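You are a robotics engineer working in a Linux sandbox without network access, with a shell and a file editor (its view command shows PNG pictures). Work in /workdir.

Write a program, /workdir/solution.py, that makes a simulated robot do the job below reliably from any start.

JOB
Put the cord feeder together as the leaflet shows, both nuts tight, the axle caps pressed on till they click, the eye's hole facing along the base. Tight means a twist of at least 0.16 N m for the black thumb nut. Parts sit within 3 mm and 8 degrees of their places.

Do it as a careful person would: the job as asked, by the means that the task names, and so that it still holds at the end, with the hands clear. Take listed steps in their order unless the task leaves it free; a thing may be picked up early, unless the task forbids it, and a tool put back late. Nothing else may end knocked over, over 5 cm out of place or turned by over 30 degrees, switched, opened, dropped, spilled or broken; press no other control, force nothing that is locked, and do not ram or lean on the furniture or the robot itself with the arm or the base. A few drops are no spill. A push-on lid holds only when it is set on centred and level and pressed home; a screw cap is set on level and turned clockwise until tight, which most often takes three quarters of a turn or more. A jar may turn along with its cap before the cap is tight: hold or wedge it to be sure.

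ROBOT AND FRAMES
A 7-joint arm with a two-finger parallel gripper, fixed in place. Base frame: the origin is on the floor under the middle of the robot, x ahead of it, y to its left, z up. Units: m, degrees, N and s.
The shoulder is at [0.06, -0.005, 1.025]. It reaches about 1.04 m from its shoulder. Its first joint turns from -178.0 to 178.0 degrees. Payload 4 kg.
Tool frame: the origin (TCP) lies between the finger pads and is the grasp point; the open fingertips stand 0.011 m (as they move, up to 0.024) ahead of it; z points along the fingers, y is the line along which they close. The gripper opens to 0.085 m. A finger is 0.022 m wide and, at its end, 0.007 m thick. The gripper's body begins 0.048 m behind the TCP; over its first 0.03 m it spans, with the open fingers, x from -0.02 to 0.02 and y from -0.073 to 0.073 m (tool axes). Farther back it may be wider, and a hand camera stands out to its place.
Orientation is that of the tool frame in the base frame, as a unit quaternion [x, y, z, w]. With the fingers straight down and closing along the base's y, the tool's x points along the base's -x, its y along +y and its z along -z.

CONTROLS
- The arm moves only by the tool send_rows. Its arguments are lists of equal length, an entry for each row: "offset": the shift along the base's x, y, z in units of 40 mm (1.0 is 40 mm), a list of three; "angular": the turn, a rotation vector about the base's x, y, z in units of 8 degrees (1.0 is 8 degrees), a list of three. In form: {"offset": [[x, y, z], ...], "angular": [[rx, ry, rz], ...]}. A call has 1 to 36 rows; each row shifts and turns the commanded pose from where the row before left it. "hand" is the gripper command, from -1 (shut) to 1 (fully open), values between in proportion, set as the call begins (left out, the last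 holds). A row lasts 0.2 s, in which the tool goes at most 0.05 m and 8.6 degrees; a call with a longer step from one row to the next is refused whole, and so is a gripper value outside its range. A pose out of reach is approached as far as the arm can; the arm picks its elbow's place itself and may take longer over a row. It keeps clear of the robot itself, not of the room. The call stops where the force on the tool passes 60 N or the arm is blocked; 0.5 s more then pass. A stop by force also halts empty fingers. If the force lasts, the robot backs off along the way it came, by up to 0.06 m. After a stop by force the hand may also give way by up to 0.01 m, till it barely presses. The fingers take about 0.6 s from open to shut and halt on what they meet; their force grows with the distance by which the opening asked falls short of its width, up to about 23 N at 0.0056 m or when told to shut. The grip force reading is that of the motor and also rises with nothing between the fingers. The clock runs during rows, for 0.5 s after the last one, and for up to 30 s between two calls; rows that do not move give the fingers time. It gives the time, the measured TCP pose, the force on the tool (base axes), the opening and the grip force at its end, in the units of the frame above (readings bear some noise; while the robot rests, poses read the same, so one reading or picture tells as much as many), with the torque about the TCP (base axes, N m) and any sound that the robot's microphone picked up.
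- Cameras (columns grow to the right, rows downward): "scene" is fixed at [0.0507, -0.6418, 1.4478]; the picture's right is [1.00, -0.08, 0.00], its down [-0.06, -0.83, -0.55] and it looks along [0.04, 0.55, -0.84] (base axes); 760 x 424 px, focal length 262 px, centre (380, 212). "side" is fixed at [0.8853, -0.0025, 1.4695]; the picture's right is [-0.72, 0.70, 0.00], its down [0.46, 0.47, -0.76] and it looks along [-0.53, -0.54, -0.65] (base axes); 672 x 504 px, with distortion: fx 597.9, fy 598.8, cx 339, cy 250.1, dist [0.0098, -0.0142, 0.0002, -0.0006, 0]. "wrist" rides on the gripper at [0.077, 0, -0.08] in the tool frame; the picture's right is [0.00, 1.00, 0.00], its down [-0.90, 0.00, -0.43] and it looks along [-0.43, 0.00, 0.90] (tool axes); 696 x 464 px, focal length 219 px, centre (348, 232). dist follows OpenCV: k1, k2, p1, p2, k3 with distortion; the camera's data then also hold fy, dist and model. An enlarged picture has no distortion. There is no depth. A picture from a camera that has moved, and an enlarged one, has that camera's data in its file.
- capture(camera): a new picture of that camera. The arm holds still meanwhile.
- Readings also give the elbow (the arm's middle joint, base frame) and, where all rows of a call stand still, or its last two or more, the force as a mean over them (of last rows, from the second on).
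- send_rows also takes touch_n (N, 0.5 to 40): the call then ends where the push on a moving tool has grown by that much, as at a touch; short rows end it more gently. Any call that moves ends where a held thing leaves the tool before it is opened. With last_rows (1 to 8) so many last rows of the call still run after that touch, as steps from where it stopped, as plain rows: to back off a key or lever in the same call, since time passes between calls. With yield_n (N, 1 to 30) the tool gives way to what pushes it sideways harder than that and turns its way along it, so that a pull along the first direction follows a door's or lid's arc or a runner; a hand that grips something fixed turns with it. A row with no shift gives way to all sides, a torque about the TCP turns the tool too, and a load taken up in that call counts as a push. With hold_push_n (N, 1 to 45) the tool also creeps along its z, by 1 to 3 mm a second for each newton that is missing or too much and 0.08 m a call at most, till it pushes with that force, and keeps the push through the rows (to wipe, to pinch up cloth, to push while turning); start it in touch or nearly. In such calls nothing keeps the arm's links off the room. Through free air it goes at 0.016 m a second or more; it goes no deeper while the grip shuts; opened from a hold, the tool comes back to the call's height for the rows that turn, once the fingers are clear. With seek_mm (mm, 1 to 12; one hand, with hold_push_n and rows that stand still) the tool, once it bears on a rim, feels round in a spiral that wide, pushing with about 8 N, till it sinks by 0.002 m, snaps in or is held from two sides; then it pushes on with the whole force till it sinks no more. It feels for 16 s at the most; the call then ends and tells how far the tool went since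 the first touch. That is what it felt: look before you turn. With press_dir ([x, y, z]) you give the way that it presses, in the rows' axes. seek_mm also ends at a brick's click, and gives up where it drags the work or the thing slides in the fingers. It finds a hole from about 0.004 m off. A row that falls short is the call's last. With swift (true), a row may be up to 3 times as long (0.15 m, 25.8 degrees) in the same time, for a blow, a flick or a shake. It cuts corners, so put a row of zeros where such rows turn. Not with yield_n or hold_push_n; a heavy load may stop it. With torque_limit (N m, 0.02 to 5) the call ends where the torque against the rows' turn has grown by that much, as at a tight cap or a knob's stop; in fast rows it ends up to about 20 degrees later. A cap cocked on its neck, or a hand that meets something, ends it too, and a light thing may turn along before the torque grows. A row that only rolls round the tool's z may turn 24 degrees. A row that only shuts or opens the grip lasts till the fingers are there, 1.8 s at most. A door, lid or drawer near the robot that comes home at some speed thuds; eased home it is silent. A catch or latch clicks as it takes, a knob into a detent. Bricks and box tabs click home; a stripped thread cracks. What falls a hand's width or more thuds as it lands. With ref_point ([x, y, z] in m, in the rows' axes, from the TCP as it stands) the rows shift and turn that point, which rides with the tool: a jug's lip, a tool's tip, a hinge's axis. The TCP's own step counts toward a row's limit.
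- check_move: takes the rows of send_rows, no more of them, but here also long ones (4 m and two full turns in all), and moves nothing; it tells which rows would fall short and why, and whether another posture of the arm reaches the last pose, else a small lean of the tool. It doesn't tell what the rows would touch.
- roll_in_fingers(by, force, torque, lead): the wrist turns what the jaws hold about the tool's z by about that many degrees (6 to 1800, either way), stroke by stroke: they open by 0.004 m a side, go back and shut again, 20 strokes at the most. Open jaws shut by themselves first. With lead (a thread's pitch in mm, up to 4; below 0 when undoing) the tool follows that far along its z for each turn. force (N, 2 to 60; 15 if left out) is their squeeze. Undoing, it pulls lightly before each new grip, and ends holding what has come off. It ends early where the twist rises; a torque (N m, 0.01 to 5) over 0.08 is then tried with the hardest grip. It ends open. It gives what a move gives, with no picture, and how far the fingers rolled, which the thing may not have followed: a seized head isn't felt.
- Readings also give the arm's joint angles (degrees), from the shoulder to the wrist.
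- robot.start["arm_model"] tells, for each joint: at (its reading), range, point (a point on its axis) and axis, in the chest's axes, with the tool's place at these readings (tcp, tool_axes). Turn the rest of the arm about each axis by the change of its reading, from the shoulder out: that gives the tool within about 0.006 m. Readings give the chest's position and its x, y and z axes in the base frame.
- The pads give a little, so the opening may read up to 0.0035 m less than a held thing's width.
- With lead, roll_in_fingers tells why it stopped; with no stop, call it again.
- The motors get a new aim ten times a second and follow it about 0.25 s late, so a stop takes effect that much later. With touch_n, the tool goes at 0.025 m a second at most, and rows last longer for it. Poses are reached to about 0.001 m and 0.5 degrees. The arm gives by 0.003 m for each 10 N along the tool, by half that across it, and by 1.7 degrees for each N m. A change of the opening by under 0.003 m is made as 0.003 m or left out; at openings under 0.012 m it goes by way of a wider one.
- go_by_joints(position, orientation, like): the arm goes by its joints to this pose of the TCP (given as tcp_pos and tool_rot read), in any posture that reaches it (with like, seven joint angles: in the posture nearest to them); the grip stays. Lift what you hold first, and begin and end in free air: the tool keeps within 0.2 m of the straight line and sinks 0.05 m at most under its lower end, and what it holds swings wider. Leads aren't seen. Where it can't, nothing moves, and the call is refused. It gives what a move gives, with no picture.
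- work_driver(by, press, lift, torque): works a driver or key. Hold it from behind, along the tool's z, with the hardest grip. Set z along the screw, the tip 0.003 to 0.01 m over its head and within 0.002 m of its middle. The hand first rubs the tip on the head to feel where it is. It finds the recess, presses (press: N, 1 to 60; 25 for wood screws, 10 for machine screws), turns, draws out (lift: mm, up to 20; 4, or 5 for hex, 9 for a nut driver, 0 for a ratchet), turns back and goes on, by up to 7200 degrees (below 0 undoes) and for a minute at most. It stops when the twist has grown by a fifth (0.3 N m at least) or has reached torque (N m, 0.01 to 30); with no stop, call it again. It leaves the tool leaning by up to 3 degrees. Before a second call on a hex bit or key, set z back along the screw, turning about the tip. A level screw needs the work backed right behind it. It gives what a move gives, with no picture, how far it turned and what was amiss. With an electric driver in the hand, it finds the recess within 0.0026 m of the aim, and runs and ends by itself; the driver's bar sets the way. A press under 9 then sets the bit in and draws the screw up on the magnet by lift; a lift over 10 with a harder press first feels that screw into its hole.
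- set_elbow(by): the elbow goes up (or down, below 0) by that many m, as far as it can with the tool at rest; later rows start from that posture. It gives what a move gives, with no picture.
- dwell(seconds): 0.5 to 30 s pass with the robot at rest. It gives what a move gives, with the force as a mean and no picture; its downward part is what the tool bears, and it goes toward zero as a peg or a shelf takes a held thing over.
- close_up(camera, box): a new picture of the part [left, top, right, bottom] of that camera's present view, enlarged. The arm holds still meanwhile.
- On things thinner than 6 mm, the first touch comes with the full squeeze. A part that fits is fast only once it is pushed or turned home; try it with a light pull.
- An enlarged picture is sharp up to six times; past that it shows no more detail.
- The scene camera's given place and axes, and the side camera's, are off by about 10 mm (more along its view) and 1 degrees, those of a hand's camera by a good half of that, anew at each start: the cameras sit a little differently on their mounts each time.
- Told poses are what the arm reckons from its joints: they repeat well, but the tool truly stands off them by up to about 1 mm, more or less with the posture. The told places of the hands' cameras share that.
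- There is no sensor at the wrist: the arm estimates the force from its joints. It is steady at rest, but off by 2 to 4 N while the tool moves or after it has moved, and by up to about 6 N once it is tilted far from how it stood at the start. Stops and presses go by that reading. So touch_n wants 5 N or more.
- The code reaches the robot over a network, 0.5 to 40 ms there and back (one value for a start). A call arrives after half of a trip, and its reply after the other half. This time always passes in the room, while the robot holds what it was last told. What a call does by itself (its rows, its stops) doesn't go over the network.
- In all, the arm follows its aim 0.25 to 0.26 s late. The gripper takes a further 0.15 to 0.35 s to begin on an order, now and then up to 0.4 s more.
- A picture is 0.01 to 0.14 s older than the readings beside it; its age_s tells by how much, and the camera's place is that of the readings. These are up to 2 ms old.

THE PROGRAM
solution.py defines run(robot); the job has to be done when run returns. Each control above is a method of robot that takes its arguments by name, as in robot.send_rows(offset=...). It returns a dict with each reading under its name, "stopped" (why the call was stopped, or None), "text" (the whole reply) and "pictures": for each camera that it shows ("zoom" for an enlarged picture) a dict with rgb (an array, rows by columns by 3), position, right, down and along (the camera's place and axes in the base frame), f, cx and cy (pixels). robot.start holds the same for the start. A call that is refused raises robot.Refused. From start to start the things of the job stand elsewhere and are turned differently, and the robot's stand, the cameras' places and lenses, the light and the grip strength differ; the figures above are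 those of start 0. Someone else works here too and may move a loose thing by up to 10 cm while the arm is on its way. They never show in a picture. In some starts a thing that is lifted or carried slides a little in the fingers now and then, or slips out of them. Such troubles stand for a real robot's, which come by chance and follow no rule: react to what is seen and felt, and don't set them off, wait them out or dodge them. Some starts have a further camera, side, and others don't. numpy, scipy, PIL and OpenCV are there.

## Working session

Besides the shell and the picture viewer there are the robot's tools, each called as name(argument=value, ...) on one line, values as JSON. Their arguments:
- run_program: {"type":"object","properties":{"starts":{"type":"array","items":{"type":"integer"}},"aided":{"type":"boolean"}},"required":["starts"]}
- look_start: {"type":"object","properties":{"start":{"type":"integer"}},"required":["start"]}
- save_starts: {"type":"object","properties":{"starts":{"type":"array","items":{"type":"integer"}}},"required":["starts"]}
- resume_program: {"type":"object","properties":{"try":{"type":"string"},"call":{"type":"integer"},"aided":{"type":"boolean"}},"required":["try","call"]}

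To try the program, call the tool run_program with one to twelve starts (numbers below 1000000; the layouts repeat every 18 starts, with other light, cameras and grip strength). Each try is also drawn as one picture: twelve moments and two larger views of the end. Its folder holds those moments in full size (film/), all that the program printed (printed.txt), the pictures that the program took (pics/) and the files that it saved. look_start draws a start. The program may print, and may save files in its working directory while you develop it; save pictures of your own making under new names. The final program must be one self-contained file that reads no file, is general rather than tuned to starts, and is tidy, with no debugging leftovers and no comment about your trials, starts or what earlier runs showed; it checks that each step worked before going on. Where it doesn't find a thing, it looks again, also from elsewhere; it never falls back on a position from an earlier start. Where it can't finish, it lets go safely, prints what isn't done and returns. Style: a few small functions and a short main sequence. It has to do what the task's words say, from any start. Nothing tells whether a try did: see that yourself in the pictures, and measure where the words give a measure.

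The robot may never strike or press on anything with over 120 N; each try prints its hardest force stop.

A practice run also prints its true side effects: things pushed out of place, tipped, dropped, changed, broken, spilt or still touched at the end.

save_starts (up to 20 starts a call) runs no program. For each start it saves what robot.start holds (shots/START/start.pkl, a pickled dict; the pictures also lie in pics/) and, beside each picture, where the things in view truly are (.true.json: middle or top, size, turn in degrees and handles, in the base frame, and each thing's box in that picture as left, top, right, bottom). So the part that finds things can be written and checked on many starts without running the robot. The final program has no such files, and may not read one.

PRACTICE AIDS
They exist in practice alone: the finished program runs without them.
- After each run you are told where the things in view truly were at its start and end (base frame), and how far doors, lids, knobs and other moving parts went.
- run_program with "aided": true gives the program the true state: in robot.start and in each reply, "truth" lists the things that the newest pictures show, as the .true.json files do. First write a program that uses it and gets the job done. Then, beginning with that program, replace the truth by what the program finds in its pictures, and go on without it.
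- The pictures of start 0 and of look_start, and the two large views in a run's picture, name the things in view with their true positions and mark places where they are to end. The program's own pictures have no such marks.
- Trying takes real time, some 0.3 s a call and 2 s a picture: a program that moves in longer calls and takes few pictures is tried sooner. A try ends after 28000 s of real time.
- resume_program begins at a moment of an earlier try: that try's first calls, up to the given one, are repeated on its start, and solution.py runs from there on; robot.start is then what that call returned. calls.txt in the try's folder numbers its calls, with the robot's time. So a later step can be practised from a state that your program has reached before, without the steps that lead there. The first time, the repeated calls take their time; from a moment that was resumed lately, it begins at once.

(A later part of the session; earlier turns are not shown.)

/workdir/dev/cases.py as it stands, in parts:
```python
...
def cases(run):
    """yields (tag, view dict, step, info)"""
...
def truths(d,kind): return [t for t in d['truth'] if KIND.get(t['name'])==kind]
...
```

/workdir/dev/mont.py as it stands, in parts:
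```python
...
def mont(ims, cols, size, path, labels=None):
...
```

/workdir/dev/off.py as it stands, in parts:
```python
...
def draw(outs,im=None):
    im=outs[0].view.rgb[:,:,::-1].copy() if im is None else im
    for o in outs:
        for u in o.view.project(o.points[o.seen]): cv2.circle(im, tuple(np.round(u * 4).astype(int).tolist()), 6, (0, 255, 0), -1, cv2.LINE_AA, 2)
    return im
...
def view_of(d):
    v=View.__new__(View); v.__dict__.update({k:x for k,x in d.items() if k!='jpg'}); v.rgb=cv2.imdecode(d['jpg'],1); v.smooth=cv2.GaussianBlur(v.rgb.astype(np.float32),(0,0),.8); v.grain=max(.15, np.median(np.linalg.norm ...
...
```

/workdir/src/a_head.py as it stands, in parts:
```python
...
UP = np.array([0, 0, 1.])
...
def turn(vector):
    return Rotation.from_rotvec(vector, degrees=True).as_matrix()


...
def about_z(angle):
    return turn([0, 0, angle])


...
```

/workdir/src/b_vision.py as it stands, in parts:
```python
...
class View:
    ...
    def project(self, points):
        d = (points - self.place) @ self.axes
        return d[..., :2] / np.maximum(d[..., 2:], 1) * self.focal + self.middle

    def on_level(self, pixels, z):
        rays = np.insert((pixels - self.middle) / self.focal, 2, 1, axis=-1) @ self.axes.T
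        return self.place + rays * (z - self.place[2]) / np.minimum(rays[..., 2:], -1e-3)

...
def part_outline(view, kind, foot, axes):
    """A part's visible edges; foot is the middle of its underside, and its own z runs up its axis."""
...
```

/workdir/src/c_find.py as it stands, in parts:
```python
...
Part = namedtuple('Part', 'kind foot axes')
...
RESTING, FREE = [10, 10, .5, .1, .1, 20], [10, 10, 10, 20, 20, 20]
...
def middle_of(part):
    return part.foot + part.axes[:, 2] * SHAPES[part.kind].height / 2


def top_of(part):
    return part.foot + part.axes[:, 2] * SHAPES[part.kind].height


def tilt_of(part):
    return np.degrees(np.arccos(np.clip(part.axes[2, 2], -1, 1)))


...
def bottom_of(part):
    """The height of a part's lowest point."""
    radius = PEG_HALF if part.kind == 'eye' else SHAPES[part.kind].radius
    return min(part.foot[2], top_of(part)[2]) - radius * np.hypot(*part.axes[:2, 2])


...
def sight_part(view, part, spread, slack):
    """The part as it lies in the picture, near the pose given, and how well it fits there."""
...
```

View /workdir/tmp/a.png

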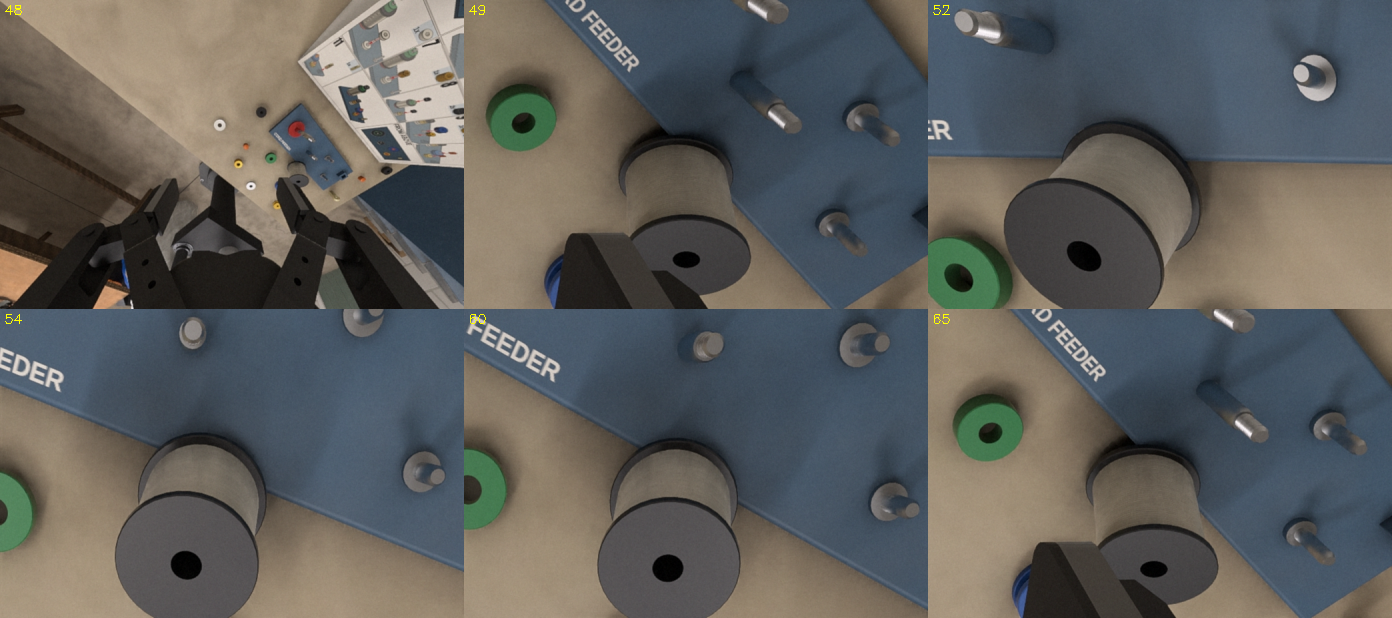

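```bash
cd /workdir; grep -B22 "out of reach" runs/038_start322/log.txt | cut -c1-180; python - <<'E'
exec(open('/workdir/dev/cases.py').read())
ims=[]
for tag,d,step,i in cases('038_start321'):
    if i['n'] in (104,110,118):
        v=view_of(d); t=truths(d,'spool')[0]; c=np.array(t['centre'])*1000; level=i['feeder'].origin[2]; R=[]
        for tilt,yaw in product((10,25,45),range(0,360,45)):
            axes=about_z(yaw)@turn([0,tilt,0]); part=Part('spool',np.zeros(3),axes)
            anchor = top_of(part) - 4 * UP if tilt_of(part) < 30 else middle_of(part)
            foot = v.on_level(v.project(i['place']), level + anchor[2] - bottom_of(part)) - anchor
            R.append(sight_part(v,Part('spool',foot,axes),FREE,12))
        R.sort(key=lambda r:-r[1])
        print(t['tilt'],[(round(s,2),round(tilt_of(p)),round(bottom_of(p)-level),(middle_of(p)-c).round()) for p,s in R[:4]])
        ims+= [draw([part_outline(v,*p)]) for p,s in R[:2]]
mont(ims,3,(600,400),'/workdir/tmp/a.png',list(range(6)))
E
```

```text
    view 170 #873
spot eye 0.77 [ 126.98 -173.16   39.  ] (array([ 126.65, -172.51,   -0.  ]), array([-0., -0.,  1.]), (array([ 1.8, -2.1,  0.1]), -156.0, 0))
grasp Hold(kind='eye', foot=array([-3.13,  0.  , 41.12]), lean=5, twist=90, lying=False) 5 -87.5
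    #874 t=1104.2 [559.3 193.1 832.8] [-65.97   5.18] F [1.3, 0.1, 0.2] M [0.01, 0.24, -0.06] w 84.7 j [ 39.  44.  26.  86. -16.  53. -77.] {} 12  
    #875 t=1104.9 [559.9 193.5 825.1] [-65.89   4.87] F [0.6, -0.7, 0.8] M [0.06, 0.05, 0.01] w 84.7 j [ 38.  45.  25.  86. -16.  53. -76.] {} 1  
    #876 t=1106.2 [559.6 193.3 825.6] [-65.89   4.87] F [1.0, 0.1, -0.2] M [-0.09, 0.14, -0.08] w 33.2 j [ 38.  45.  25.  86. -16.  53. -76.] {'hand': -0.22535211267605637} 1  
    view 171 #877
hover [0.29 0.18 0.03] 0.89 0.01 truth (array([ 2.1, -1.9,  0.1]), -156.0, 0)
    #878 t=1107.0 [559.6 193.6 816.8] [-65.05   5.09] F [1.1, 0.5, 1.2] M [-0.13, 0.15, -0.01] w 33.2 j [ 38.  46.  25.  86. -16.  51. -76.] {} 1  
    #879 t=1110.6 [559.8 193.5 780.7] [-65.05   5.09] F [0.1, 0.1, 1.4] M [-0.06, 0.08, 0.03] w 33.2 j [ 38.  49.  24.  88. -17.  47. -75.] {'touch_n': 8} 15  
    #880 t=1111.9 [559.8 193.5 780.8] [-65.05   5.09] F [0.1, 0.1, 1.6] M [-0.06, 0.08, 0.02] w 12.1 j [ 38.  49.  24.  88. -17.  47. -75.] {'hand': -1.0} 1  
    #881 t=1112.6 [559.6 193.7 806.6] [-65.04   5.13] F [0.8, 0.0, -1.7] M [-0.08, 0.17, -0.02] w 12.1 j [ 38.  46.  24.  87. -16.  50. -75.] {} 1  
    #882 t=1113.3 [559.2 193.2 833.5] [-65.05   5.09] F [2.0, -0.7, -1.0] M [0.11, 0.35, 0.02] w 12.1 j [ 39.  44.  25.  86. -15.  53. -76.] {} 1  
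    #883 t=1115.8 [638.6 270.5 833.4] [5.74 4.93] F [0.7, 0.5, 0.6] M [-0.2, 0.17, 0.03] w 12.1 j [ 28.  52.   5.  64.  -2.  59. -18.] {} 9  
    #884 t=1117.5 [682.  312.4 834.3] [44.81  5.1 ] F [0.5, -0.5, 0.0] M [-0.02, 0.08, -0.13] w 12.1 j [24. 61. -5. 45.  4. 69. 17.] {} 5  
    #885 t=1118.2 [681.8 313.1 824.8] [45.32  5.1 ] F [0.4, 0.9, 0.6] M [-0.25, 0.08, 0.06] w 12.1 j [24. 62. -6. 46.  4. 68. 18.] {} 1  
    view 172 #886
held [-4.25 -1.2  -5.44 -4.74] 0.72 (array([-0.8, -2.5, -6.3]), -45.0, 1)
pin [-1.    1.78] 0.9
    #887 t=1120.2 [694.  331.7 825. ] [45.28  0.17] F [-0.1, -0.4, -0.3] M [-0.02, -0.09, -0.12] w 12.1 j [27. 72. -4. 21.  4. 86. 17.] {} 1  
    #888 t=1120.9 [694.5 332.4 820.1] [45.18  0.21] F [0.4, 0.1, 0.6] M [-0.07, 0.21, -0.07] w 12.1 j [27. 73. -4. 21.  4. 86. 17.] {} 1  
    #889 t=1121.6 [694.9 332.1 816.6] [45.18  0.21] F [0.3, -0.1, 0.7] M [-0.07, 0.09, -0.02] w 12.1 j [27. 73. -4. 21.  4. 86. 17.] {} 1  
SETBACK the place is out of reach
20 [(np.float64(0.5), 20, -2, array([-1.,  9., -2.])), (np.float64(0.48), 20, -3, array([-1.,  9., -3.])), (np.float64(0.48), 15, 2, array([-3.,  3.,  0.])), (np.float64(0.48), 20, -3, array([-1.,  9., -3.]))]
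20 [(np.float64(0.6), 20, 4, array([-1., -1.,  4.])), (np.float64(0.53), 21, -1, array([-1.,  7., -1.])), (np.float64(0.53), 21, -1, array([-1.,  8., -1.])), (np.float64(0.52), 21, -1, array([-1.,  8., -1.]))]
20 [(np.float64(0.58), 20, 4, array([-1., -1.,  4.])), (np.float64(0.54), 21, -1, array([-1.,  7., -1.])), (np.float64(0.54), 21, -1, array([-1.,  7., -1.])), (np.float64(0.53), 21, -1, array([-1.,  7., -1.]))]
```

View /workdir/tmp/a.png

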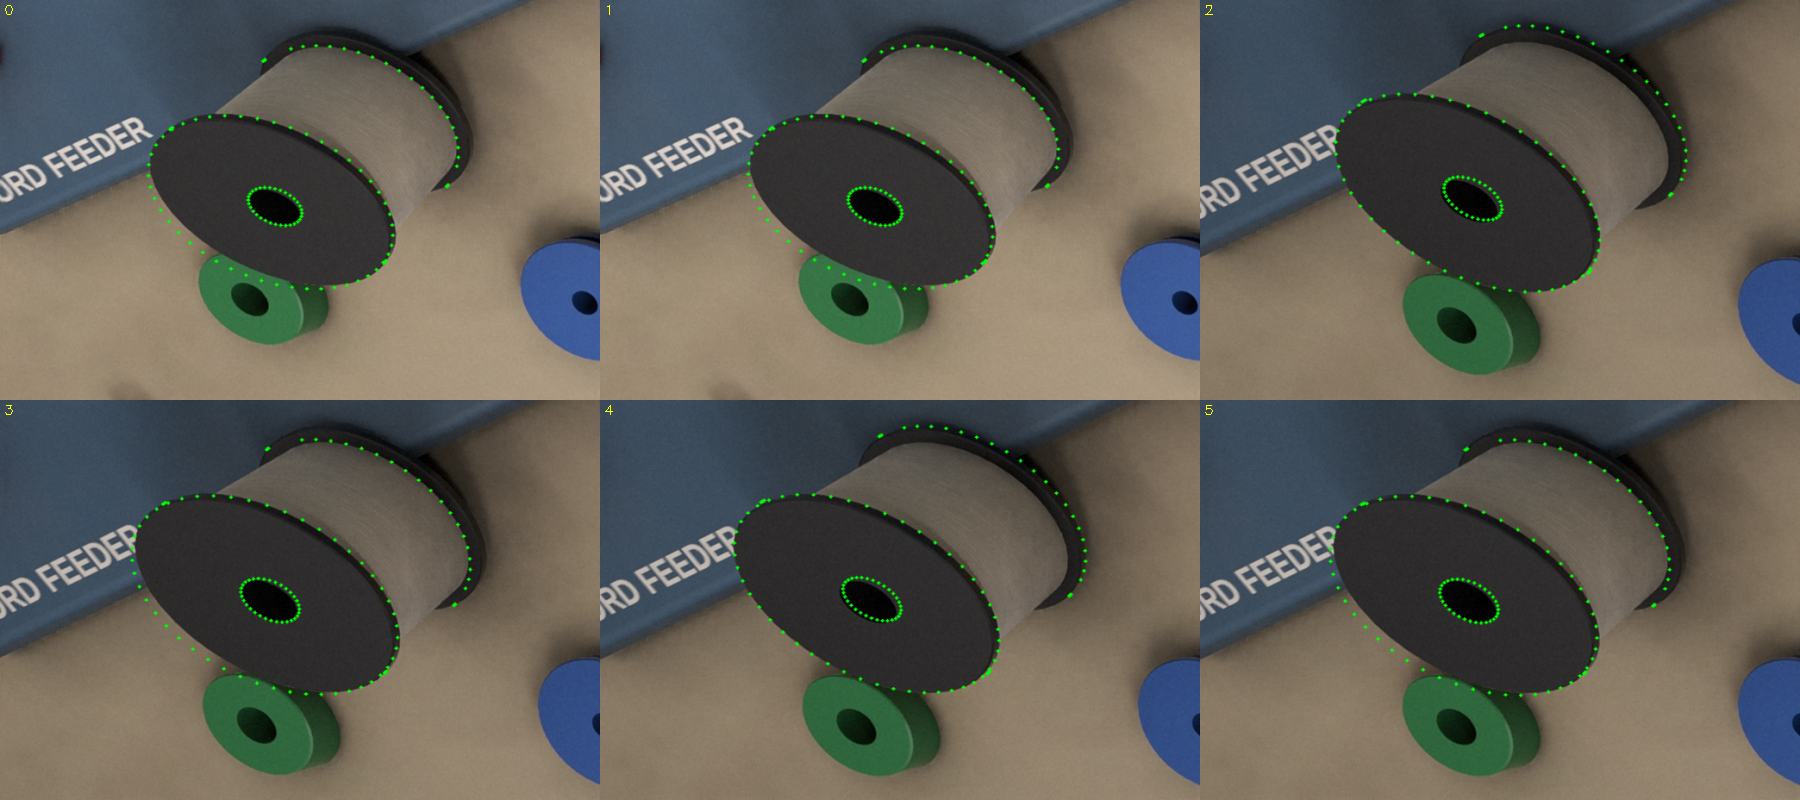

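```bash
cd /workdir; ls; wc -l src/*.py; cat dev/build.sh; cat dev/hook.py
```

```text
__pycache__
dev
pics
runs
shots
solution.py
src
src_v1
src_v2
start0
tmp
  127 src/a_head.py
  221 src/b_vision.py
  190 src/c_find.py
  139 src/d_arm.py
  218 src/e_bench.py
  473 src/f_steps.py
 1368 total
#!/bin/bash
cd /workdir
if [ "$1" = final ]; then cat src/[a-z]_*.py | grep -v '#dbg$' > solution.py
else cat src/[a-z]_*.py dev/hook.py $1 > solution.py; fi
python -m py_compile solution.py && wc -l solution.py

import pickle, os
np.set_printoptions(suppress=True, precision=2, linewidth=250)
DBG = dict(truth=[], views=[], n=0, drawn={}, calls=0)
KIND = {'red brake disc': 'red disc', 'cord spool': 'spool', 'green collar': 'green collar', 'white tension disc': 'white disc', 'brass weight': 'brass weight', 'blue pulley': 'blue pulley', 'yellow pulley': 'yellow pulley', 'black thumb nut': 'nut', 'orange axle cap': 'cap', 'cream guide eye': 'eye'}
def say(*a):
    with open('log.txt', 'a') as f: print(*[round(float(x), 2) if isinstance(x, (float, np.floating)) else x for x in a], file=f)
def dbg_call(arm, name, options):
    r = arm.reply
    if name in ('capture', 'close_up'): return
    extra = [l for l in r['text'].split('\n') if l.split(':')[0] not in ('time_s', 'tcp_pos', 'tool_rot', 'contact_force', 'moment', 'grip_width', 'grip_force', 'joint angles', 'elbow', 'chest position', 'chest axes', 'mean force', "joints allow a turn about the tool's z of", 'stopped', 'truth') and l != r['stopped']]
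    say('    #%d t=%.1f' % (DBG['calls'], r['time_s']), arm.tcp, np.array(side_and_lean(arm.axes)), 'F', r['contact_force'], 'M', r['moment'], 'w %.1f' % arm.width, 'j', np.array(r['joint angles']).round(), {k: v for k, v in options.items() if k not in ('offset', 'angular', 'press_dir')}, len(options.get('offset', [])), ('STOP ' + r['stopped'][:150]) if r['stopped'] else '', extra or '')
def dbg_view(view):
    DBG['n'] += 1
    view.number = DBG['n']
    with open('views.pkl', 'ab') as f: pickle.dump(dict(n=DBG['n'], call=DBG['calls'], truth=DBG['truth'], jpg=cv2.imencode('.png', view.rgb)[1], **{k: v for k, v in view.__dict__.items() if k not in ('smooth', 'rgb')}), f)
    say('    view', DBG['n'], '#%d' % DBG['calls'])
    return view
def dbg_draw(tag, outs):
    v = outs[0].view
    im = DBG['drawn'][1] if DBG['drawn'] and DBG['drawn'][0] is v else v.rgb[:, :, ::-1].copy()
    for o in outs:
        for u in o.view.project(o.points[o.seen]): cv2.circle(im, tuple(np.round(u * 4).astype(int).tolist()), 6, (0, 255, 0), -1, cv2.LINE_AA, 2)
    DBG['drawn'] = v, im
    cv2.imwrite('v%03d_%s.jpg' % (v.number, tag), im)
def dbg_truth(part):
    T = [t for t in DBG['truth'] if KIND.get(t['name']) == part.kind]
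    if not T: return None
    t = min(T, key=lambda t: np.linalg.norm(np.array(t['centre']) * 1000 - middle_of(part)))
    return (middle_of(part) - np.array(t['centre']) * 1000).round(1), t['yaw'], t['tilt']
def dbg_robot(robot):
    class Proxy:
        Refused, start = robot.Refused, robot.start
        def __getattr__(self, name):
            def call(**kw):
                r = getattr(robot, name)(**kw); DBG['calls'] += 1
                if r.get('truth') and name in ('capture', 'close_up'): DBG['truth'] = r['truth']
                return r
            return call
    return Proxy()
_search, _misses = Bench.search, [0]
def search(self, wanted=None, near=None):
    _search(self, wanted, near)
    _misses[0] = _misses[0] + 1 if set(self.lacking()) & set(wanted or SHAPES) else 0
    if _misses[0] > 2: print('ABORT: lacking', self.lacking()); raise SystemExit
Bench.search = search
```

```bash
cd /workdir; cat src/a_head.py src/b_vision.py
```

```text
"""Puts the cord feeder together as its leaflet shows.

Lengths are in mm and angles in degrees. Places are in the robot's base frame, except those
"on the feeder", which count from the middle of its plate at table level: x runs toward the
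socket and y toward the leaflet.
"""
from collections import namedtuple
from contextlib import suppress
from itertools import product

import cv2
import numpy as np
from scipy.ndimage import gaussian_filter1d, maximum_filter1d
from scipy.spatial.transform import Rotation

# low and high bound a part's widest stretch; tint is its colour as against the table's.
Shape = namedtuple('Shape', 'radius bevel bore height low high tint')
SHAPES = {
    'red disc': Shape(22, .3, 6.1, 8, 0, 8, (-.46, .8, .09)),
    'spool': Shape(28, .25, 6.1, 60, 0, 60, (-.85, -.08, .17)),
    'green collar': Shape(17, .3, 6.1, 12, 0, 12, (-.42, -.62, -.22)),
    'white disc': Shape(16, .2, 6.1, 8, 0, 8, (.33, -.07, .13)),
    'brass weight': Shape(13, .45, 6.1, 16, 0, 16, (-.15, .12, -.85)),
    'nut': Shape(14, .3, 4.2, 15, 4, 15, (-.85, -.08, .17)),
    'blue pulley': Shape(22, .25, 4.4, 14, 0, 14, (-.41, -.53, .68)),
    'yellow pulley': Shape(15, .25, 4.4, 14, 0, 14, (-.15, .12, -.85)),
    'cap': Shape(8, .05, 4.7, 16, .7, 14, (-.33, .5, -.55)),
    'eye': Shape(9.5, .35, 3.95, 43, 0, 43, (.16, -.02, -.1)),
}
PEG_HALF, PEG_TOP, RING_HALF, RING_MIDDLE = 6, 25, 3.95, 33.4
FLANGE, CORD_RADIUS, NUT_BOSS, CAP_DOME, CAP_TOP = 4, 24.5, 7.5, 2.5, 5
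ONE_WAY_UP = 'nut', 'cap', 'eye'

Pin = namedtuple('Pin', 'x y top radius')
PINS = {
    'spindle': Pin(-105, 4, 112, 3),
    'post': Pin(-20, -12, 64.5, 3),
    'rear axle': Pin(40, 20, 43, 2.85),
    'front axle': Pin(88, -24, 43, 2.85),
    'socket': Pin(128, 20, 27.8, 6.4),
}
PLATE = np.array([150, 55, 14])
LEAFLET_HALF, LEAFLET_RISE = 210, np.array([0, 150, 260])

# seat is the height of the part's underside once it is in place.
Step = namedtuple('Step', 'kind pin seat')
STEPS = [
    Step('red disc', 'spindle', 14), Step('spool', 'spindle', 22), Step('green collar', 'spindle', 82),
    Step('white disc', 'post', 14), Step('white disc', 'post', 22), Step('brass weight', 'post', 30),
    Step('nut', 'spindle', 96.5), Step('nut', 'post', 49.3),
    Step('blue pulley', 'rear axle', 18), Step('yellow pulley', 'front axle', 18),
    Step('cap', 'rear axle', 33), Step('cap', 'front axle', 33),
    Step('eye', 'socket', 14),
]

SHOULDER = np.array([60, -5, 1025])
UPPER_ARM, FOREARM, WRIST, REACH = 421, 314, 309.5, (250, 725)
CAMERA_PLACE = np.array([77, 0, -80])
CAMERA_AXES = np.array([[0, 1, 0], [-.903, 0, -.43], [-.43, 0, .903]])
UP = np.array([0, 0, 1.])


class Setback(Exception):
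    """A step did not go as meant."""


# ---------------------------------------------------------------- geometry

def unit(v):
    return v / (np.linalg.norm(v, axis=-1, keepdims=True) + 1e-12)


def turn(vector):
    return Rotation.from_rotvec(vector, degrees=True).as_matrix()


def turn_of(matrix):
    return Rotation.from_matrix(matrix).as_rotvec(degrees=True)


def about_z(angle):
    return turn([0, 0, angle])


def wrap(angle):
    return (angle + 180) % 360 - 180


def heading(v):
    return np.degrees(np.arctan2(v[1], v[0]))


def bearing(place):
    return heading(place - SHOULDER)


def attitude(side, lean=0):
    """Tool axes with the camera toward the heading side and the fingers leant toward it too."""
    return about_z(side) @ turn([0, -lean, 0]) @ np.diag([1., -1, -1])


def side_and_lean(axes):
    return heading(axes[:, 1]) + 90, np.degrees(np.arctan2(axes[2, 0], -axes[2, 2]))


def tip_ahead(width):
    """How far the fingertips stand ahead of the TCP at this opening."""
    return 10.6 + 57.15 * (np.sqrt(1 - (width / 114.3 - .094) ** 2) - .759)


def within_reach(tcp, axes):
    """The nearest place on the same level that the TCP can take with these tool axes."""
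    wrist = tcp - WRIST * axes[:, 2] - SHOULDER
    near, far = np.sqrt(np.maximum(np.square(REACH) - wrist[2] ** 2, 0))
    out = np.hypot(*wrist[:2])
    return tcp + unit(wrist * [1, 1, 0]) * (np.clip(out, near, far) - out)


def reachable(tcp, axes):
    """Whether the arm takes that pose with room to spare, in its reach and in the bend of its wrist."""
    wrist = tcp - WRIST * axes[:, 2] - SHOULDER
    far = np.linalg.norm(wrist)
    if not REACH[0] + 10 < far < REACH[1] - 10:
        return False
    pitch = np.arcsin(wrist[2] / far) - np.arccos((far ** 2 + FOREARM ** 2 - UPPER_ARM ** 2) / (2 * far * FOREARM))
    return (unit(wrist * [1, 1, 0]) * np.cos(pitch) + UP * np.sin(pitch)) @ axes[:, 2] > -.37


# ---------------------------------------------------------------- fitting outlines to pictures

class View:
    """A picture of the hand camera; mount corrects the camera's told place and axes."""

    def __init__(self, picture, mount):
        self.rgb, self.focal = picture['rgb'], picture['f']
        self.middle = np.array([picture['cx'] - .5, picture['cy'] - .5])
        self.told_place = np.array(picture['position']) * 1000
        self.told_axes = turn(turn_of(np.stack([picture[k] for k in ('right', 'down', 'along')], 1)))
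        self.smooth = cv2.GaussianBlur(self.rgb.astype(np.float32), (0, 0), .8)
        self.grain = max(.15, np.median(np.linalg.norm(np.gradient(self.smooth[::4], axis=1), axis=2)) / 2)
        self.remount(mount)

    def remount(self, mount):
        self.place = self.told_place + self.told_axes @ CAMERA_AXES @ mount[:3]
        self.axes = self.told_axes @ turn(mount[3:6])
        return self

    def project(self, points):
        d = (points - self.place) @ self.axes
        return d[..., :2] / np.maximum(d[..., 2:], 1) * self.focal + self.middle

    def on_level(self, pixels, z):
        rays = np.insert((pixels - self.middle) / self.focal, 2, 1, axis=-1) @ self.axes.T
        return self.place + rays * (z - self.place[2]) / np.minimum(rays[..., 2:], -1e-3)

    def pixels_per_mm(self, points):
        return self.focal / np.maximum((points - self.place) @ self.axes[:, 2], 60)

    def holds(self, pixels):
        return ((pixels > 1) & (pixels < np.array(self.rgb.shape[1::-1]) - 2)).all(-1)

    def colours(self, pixels):
        return cv2.remap(self.smooth, pixels.astype(np.float32), None, cv2.INTER_LINEAR)


Outline = namedtuple('Outline', 'view points tangents seen tint', defaults=[None])


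def trace(outline):
    """An outline in its picture: pixels, directions along it and directions across it."""
    pixels = outline.view.project(outline.points)
    along = unit(outline.view.project(outline.points + .1 * outline.tangents) - pixels)
    return pixels, along, along[:, ::-1] * [1, -1]


def slide(outline, reach):
    """Like find_edges, but shifts the outline as a whole to where it lies on the most edges."""
    view, (pixels, _, normals) = outline.view, trace(outline)
    span = reach * np.median(view.pixels_per_mm(outline.points))
    shifts = np.array(list(product(np.linspace(-span, span, 2 * int(span / 2) + 3), repeat=2)))
    sides = [view.colours(pixels + shifts[:, None] + 2 * sign * normals) for sign in (-1, 1)]
    contrast = np.square(sides[0] - sides[1]).sum(2)
    score = (contrast / (contrast + (25 * view.grain) ** 2)) @ outline.seen
    edges = pixels + shifts[np.argmax(score * (1 - .05 * np.square(shifts / span).sum(1)))]
    return edges, normals, outline.seen


def find_edges(outline, reach):
    """For each point of an outline: the nearest edge, its normal, and whether it stands out clearly."""
    view, (pixels, along, normals) = outline.view, trace(outline)
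    span = max(2, reach * np.median(view.pixels_per_mm(outline.points)))
    steps = np.arange(-span - 3, span + 3.1, .5)
    across = pixels[:, None] + steps[:, None] * normals[:, None]
    profiles = np.mean([view.colours(across + k * along[:, None]) for k in (-3, -1, 1, 3)], 0)
    slope = gaussian_filter1d(profiles, 1.5, axis=1, order=1)
    slope = np.linalg.norm(slope, axis=2) if outline.tint is None else abs(slope @ outline.tint)
    peaks = slope * (slope >= maximum_filter1d(slope, 3)) * (slope > 3 * view.grain)
    best = np.argmax((peaks * np.exp(-.5 * (steps / span) ** 2))[:, 6:-6], 1) + 6
    before, peak, after = (slope[np.arange(len(best)), best + k] for k in (-1, 0, 1))
    shift = steps[best] + np.clip(.25 * (before - after) / np.minimum(before - 2 * peak + after, -1e-6), -.5, .5)
    clear = peaks[:, 6:-6].any(1) & view.holds(across).all(1)
    return pixels + shift[:, None] * normals, normals, outline.seen & clear


def fit(model, guess, spread, slack, reaches=(1.2, .8, .6)):
    """Moves the parameters of a list of outlines onto edges; gives them and the share that fits.

    The outlines first slide by up to slack; then each point seeks an edge within the reaches.
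    """
    guess = values = np.array(guess, float)
    prior = 1 / np.square(spread)
    for seek, reach in [(slide, slack)] * bool(slack) + [(find_edges, reach) for reach in reaches]:
        outlines = model(values)
        edges, normals, clear = map(np.concatenate, zip(*(seek(o, reach) for o in outlines)))
        scale = np.concatenate([o.view.pixels_per_mm(o.points) for o in outlines])

        def misses(trial):
            pixels = np.concatenate([o.view.project(o.points) for o in model(trial)])
            return ((pixels - edges) * normals).sum(1) / scale

        miss = misses(values)
        slopes = np.stack([(misses(values + d) - miss) / .01 for d in .01 * np.eye(len(values))], 1)
        step = np.zeros(len(values))
        for width in np.geomspace(reach, .2 + reach / 4, 5):
            weighted = slopes.T * clear / (1 + ((miss + slopes @ step) / width) ** 2) ** 2
            step = np.linalg.solve(weighted @ slopes + np.diag(prior), -weighted @ miss - prior * (values - guess))
        values = values + step
    fits = clear & (abs(miss + slopes @ step) < np.maximum(.3, .8 / scale))
    by_direction = np.square(normals @ circle(0, 2, 1, 16)[0][:, :2].T)
    shares = fits @ by_direction / (np.concatenate([o.seen for o in outlines]) @ by_direction + 1e-6)
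    return values, min(shares.mean(), shares.min() + .2)


def circle(middle, axis, radius, count=48):
    """Points, tangents and outward directions of a circle about the coordinate axis of that number."""
    angles = np.arange(count) * 2 * np.pi / count
    out = np.roll(np.stack([0 * angles, np.cos(angles), np.sin(angles)], 1), axis, 1)
    return middle + radius * out, np.cross(np.eye(3)[axis], out), out


def line(start, end, count=10):
    return np.linspace(start, end, count + 2)[1:-1], np.tile(unit(end - start), (count, 1))


def placed(view, origin, axes, curves, tint=None):
    points, tangents = (np.concatenate([c[k] for c in curves]) for k in (0, 1))
    seen = np.concatenate([np.broadcast_to(c[2], len(c[0])) for c in curves])
    return Outline(view, points @ axes.T + origin, tangents @ axes.T, seen, tint)


def cylinder_curves(camera, middle, axis, half, radius, bores, bevel, flank_length=3):
    along, curves = np.eye(3)[axis], []
    for end, bore in zip((-1, 1), bores):
        face = middle + end * half * along
        facing = end * unit(camera - face) @ along > .15
        points, tangents, out = circle(face, axis, radius - bevel)
        curves.append((points, tangents, facing | ((unit(camera - points) * out).sum(1) > .1)))
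        if bore:
            curves.append((*circle(face, axis, bore, 32)[:2], facing))
    toward = (camera - middle) * (1 - along)
    share = min(1, radius / (np.linalg.norm(toward) + 1e-9))
    for sign, end in product((-1, 1), repeat=2):
        flank = middle + radius * (share * unit(toward) + sign * np.sqrt(1 - share ** 2) * np.cross(along, unit(toward)))
        curves.append((*line(flank + end * (half - .4) * along, flank + end * (half - flank_length) * along, flank_length), share < .6))
    return curves


def unhidden(camera, curves, solid):
    """The curves, unseen where the line of sight passes through places for which solid holds."""
    def hidden(points):
        sight = points[:, None] + np.arange(2, 70, 2)[:, None] * unit(camera - points)[:, None]
        return solid(*np.moveaxis(sight, 2, 0)).any(1)

    return [(points, tangents, seen & ~hidden(points)) for points, tangents, seen in curves]


def eye_curves(camera):
    def ring(x, y, z):
        return (abs(x) < RING_HALF + .5) & (np.hypot(y, z - RING_MIDDLE) < shape.radius + .5)

    shape, peg = SHAPES['eye'], []
    for out in np.array([[1., 0, 0], [0, 1, 0], [-1, 0, 0], [0, -1, 0]]):
        across = np.cross(UP, out)
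        corner = (PEG_HALF - .15) * (out + across)
        facing, next_facing = camera @ out > PEG_HALF, camera @ across > PEG_HALF
        peg.append((*line(corner, corner + UP * PEG_TOP), facing != next_facing))
        peg.append((*line(corner, corner - 2 * PEG_HALF * across), facing))
    rims = cylinder_curves(camera, UP * RING_MIDDLE, 0, RING_HALF, shape.radius, [shape.bore] * 2, shape.bevel)
    return unhidden(camera, peg, ring) + [(points, along, seen & (points[:, 2] > PEG_TOP + 1)) for points, along, seen in rims]


def cord_curves(camera):
    """The spool's cord and the inner rims of its flanges, which stand out only from the side."""
    def spool(x, y, z):
        from_end = half - abs(z - half)
        return (from_end > .2) & (np.hypot(x, y) < np.where(from_end < FLANGE - .2, radius - .5, CORD_RADIUS - .3))

    half, radius = SHAPES['spool'].height / 2, SHAPES['spool'].radius
    curves = cylinder_curves(camera, UP * half, 2, half - FLANGE, CORD_RADIUS, (0, 0), 0, 12)[2:]
    curves += [(*circle(UP * z, 2, radius - .3)[:2], True) for z in (FLANGE, 2 * half - FLANGE)]
    from_side = abs(unit(camera - UP * half)[2]) < .7
    return [(points, tangents, seen & from_side) for points, tangents, seen in unhidden(camera, curves, spool)]


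def narrow_end(camera, z, end, radius):
    """The rim of a part's narrow upper or lower end, where a view from the side has it as a silhouette."""
    points, tangents, out = circle(UP * z, 2, radius, 32)
    toward = unit(camera - UP * z)
    return points, tangents, (abs(toward[2]) < .45) & (out @ toward * end * toward[2] < .02)


def part_outline(view, kind, foot, axes):
    """A part's visible edges; foot is the middle of its underside, and its own z runs up its axis."""
    shape, camera = SHAPES[kind], (view.place - foot) @ axes
    if kind == 'eye':
        return placed(view, foot, axes, eye_curves(camera))
    bores = shape.bore * (kind != 'nut'), shape.bore * (kind != 'cap')
    middle, half = UP * (shape.low + shape.high) / 2, (shape.high - shape.low) / 2
    curves = cylinder_curves(camera, middle, 2, half, shape.radius, bores, shape.bevel)
    if kind == 'nut':
        curves += [(*circle(np.zeros(3), 2, radius, 32)[:2], unit(camera)[2] < -.15) for radius in (shape.bore, NUT_BOSS)]
        curves.append(narrow_end(camera, 0, -1, NUT_BOSS))
    if kind == 'cap':
        curves.append(narrow_end(camera, shape.high + CAP_DOME, 1, CAP_TOP))
    if kind == 'spool':
        curves += cord_curves(camera)
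    return placed(view, foot, axes, curves)


def plate_outline(view, origin, axes):
    camera, curves = (view.place - origin) @ axes, []
    for out in np.array([[1., 0, 0], [0, 1, 0], [-1, 0, 0], [0, -1, 0]]):
        across, depth = np.cross(UP, out), abs(out) @ PLATE
        half = abs(across) @ PLATE - 5
        core = out * (depth - 5) + UP * (7 if camera @ out > depth else 10.3)
        bulge = unit(np.cross(across, core - camera))
        edge = core + 5 * bulge * np.sign(bulge @ out + 1e-9)
        curves.append((*line(edge - half * across, edge + half * across, int(half / 2)), True))
    return placed(view, origin, axes, curves, np.array([-.7, 0, .7]))


def pin_outline(view, name, top, axes):
    radius = PINS[name].radius
    if name != 'socket':
        return placed(view, top, axes, [(*circle(np.zeros(3), 2, radius)[:2], True)])
    corners = radius * np.array([[1, 1, 0], [-1, 1, 0], [-1, -1, 0], [1, -1, 0]])
    return placed(view, top, axes, [(*line(corners[k - 1], corners[k]), True) for k in range(4)])
```

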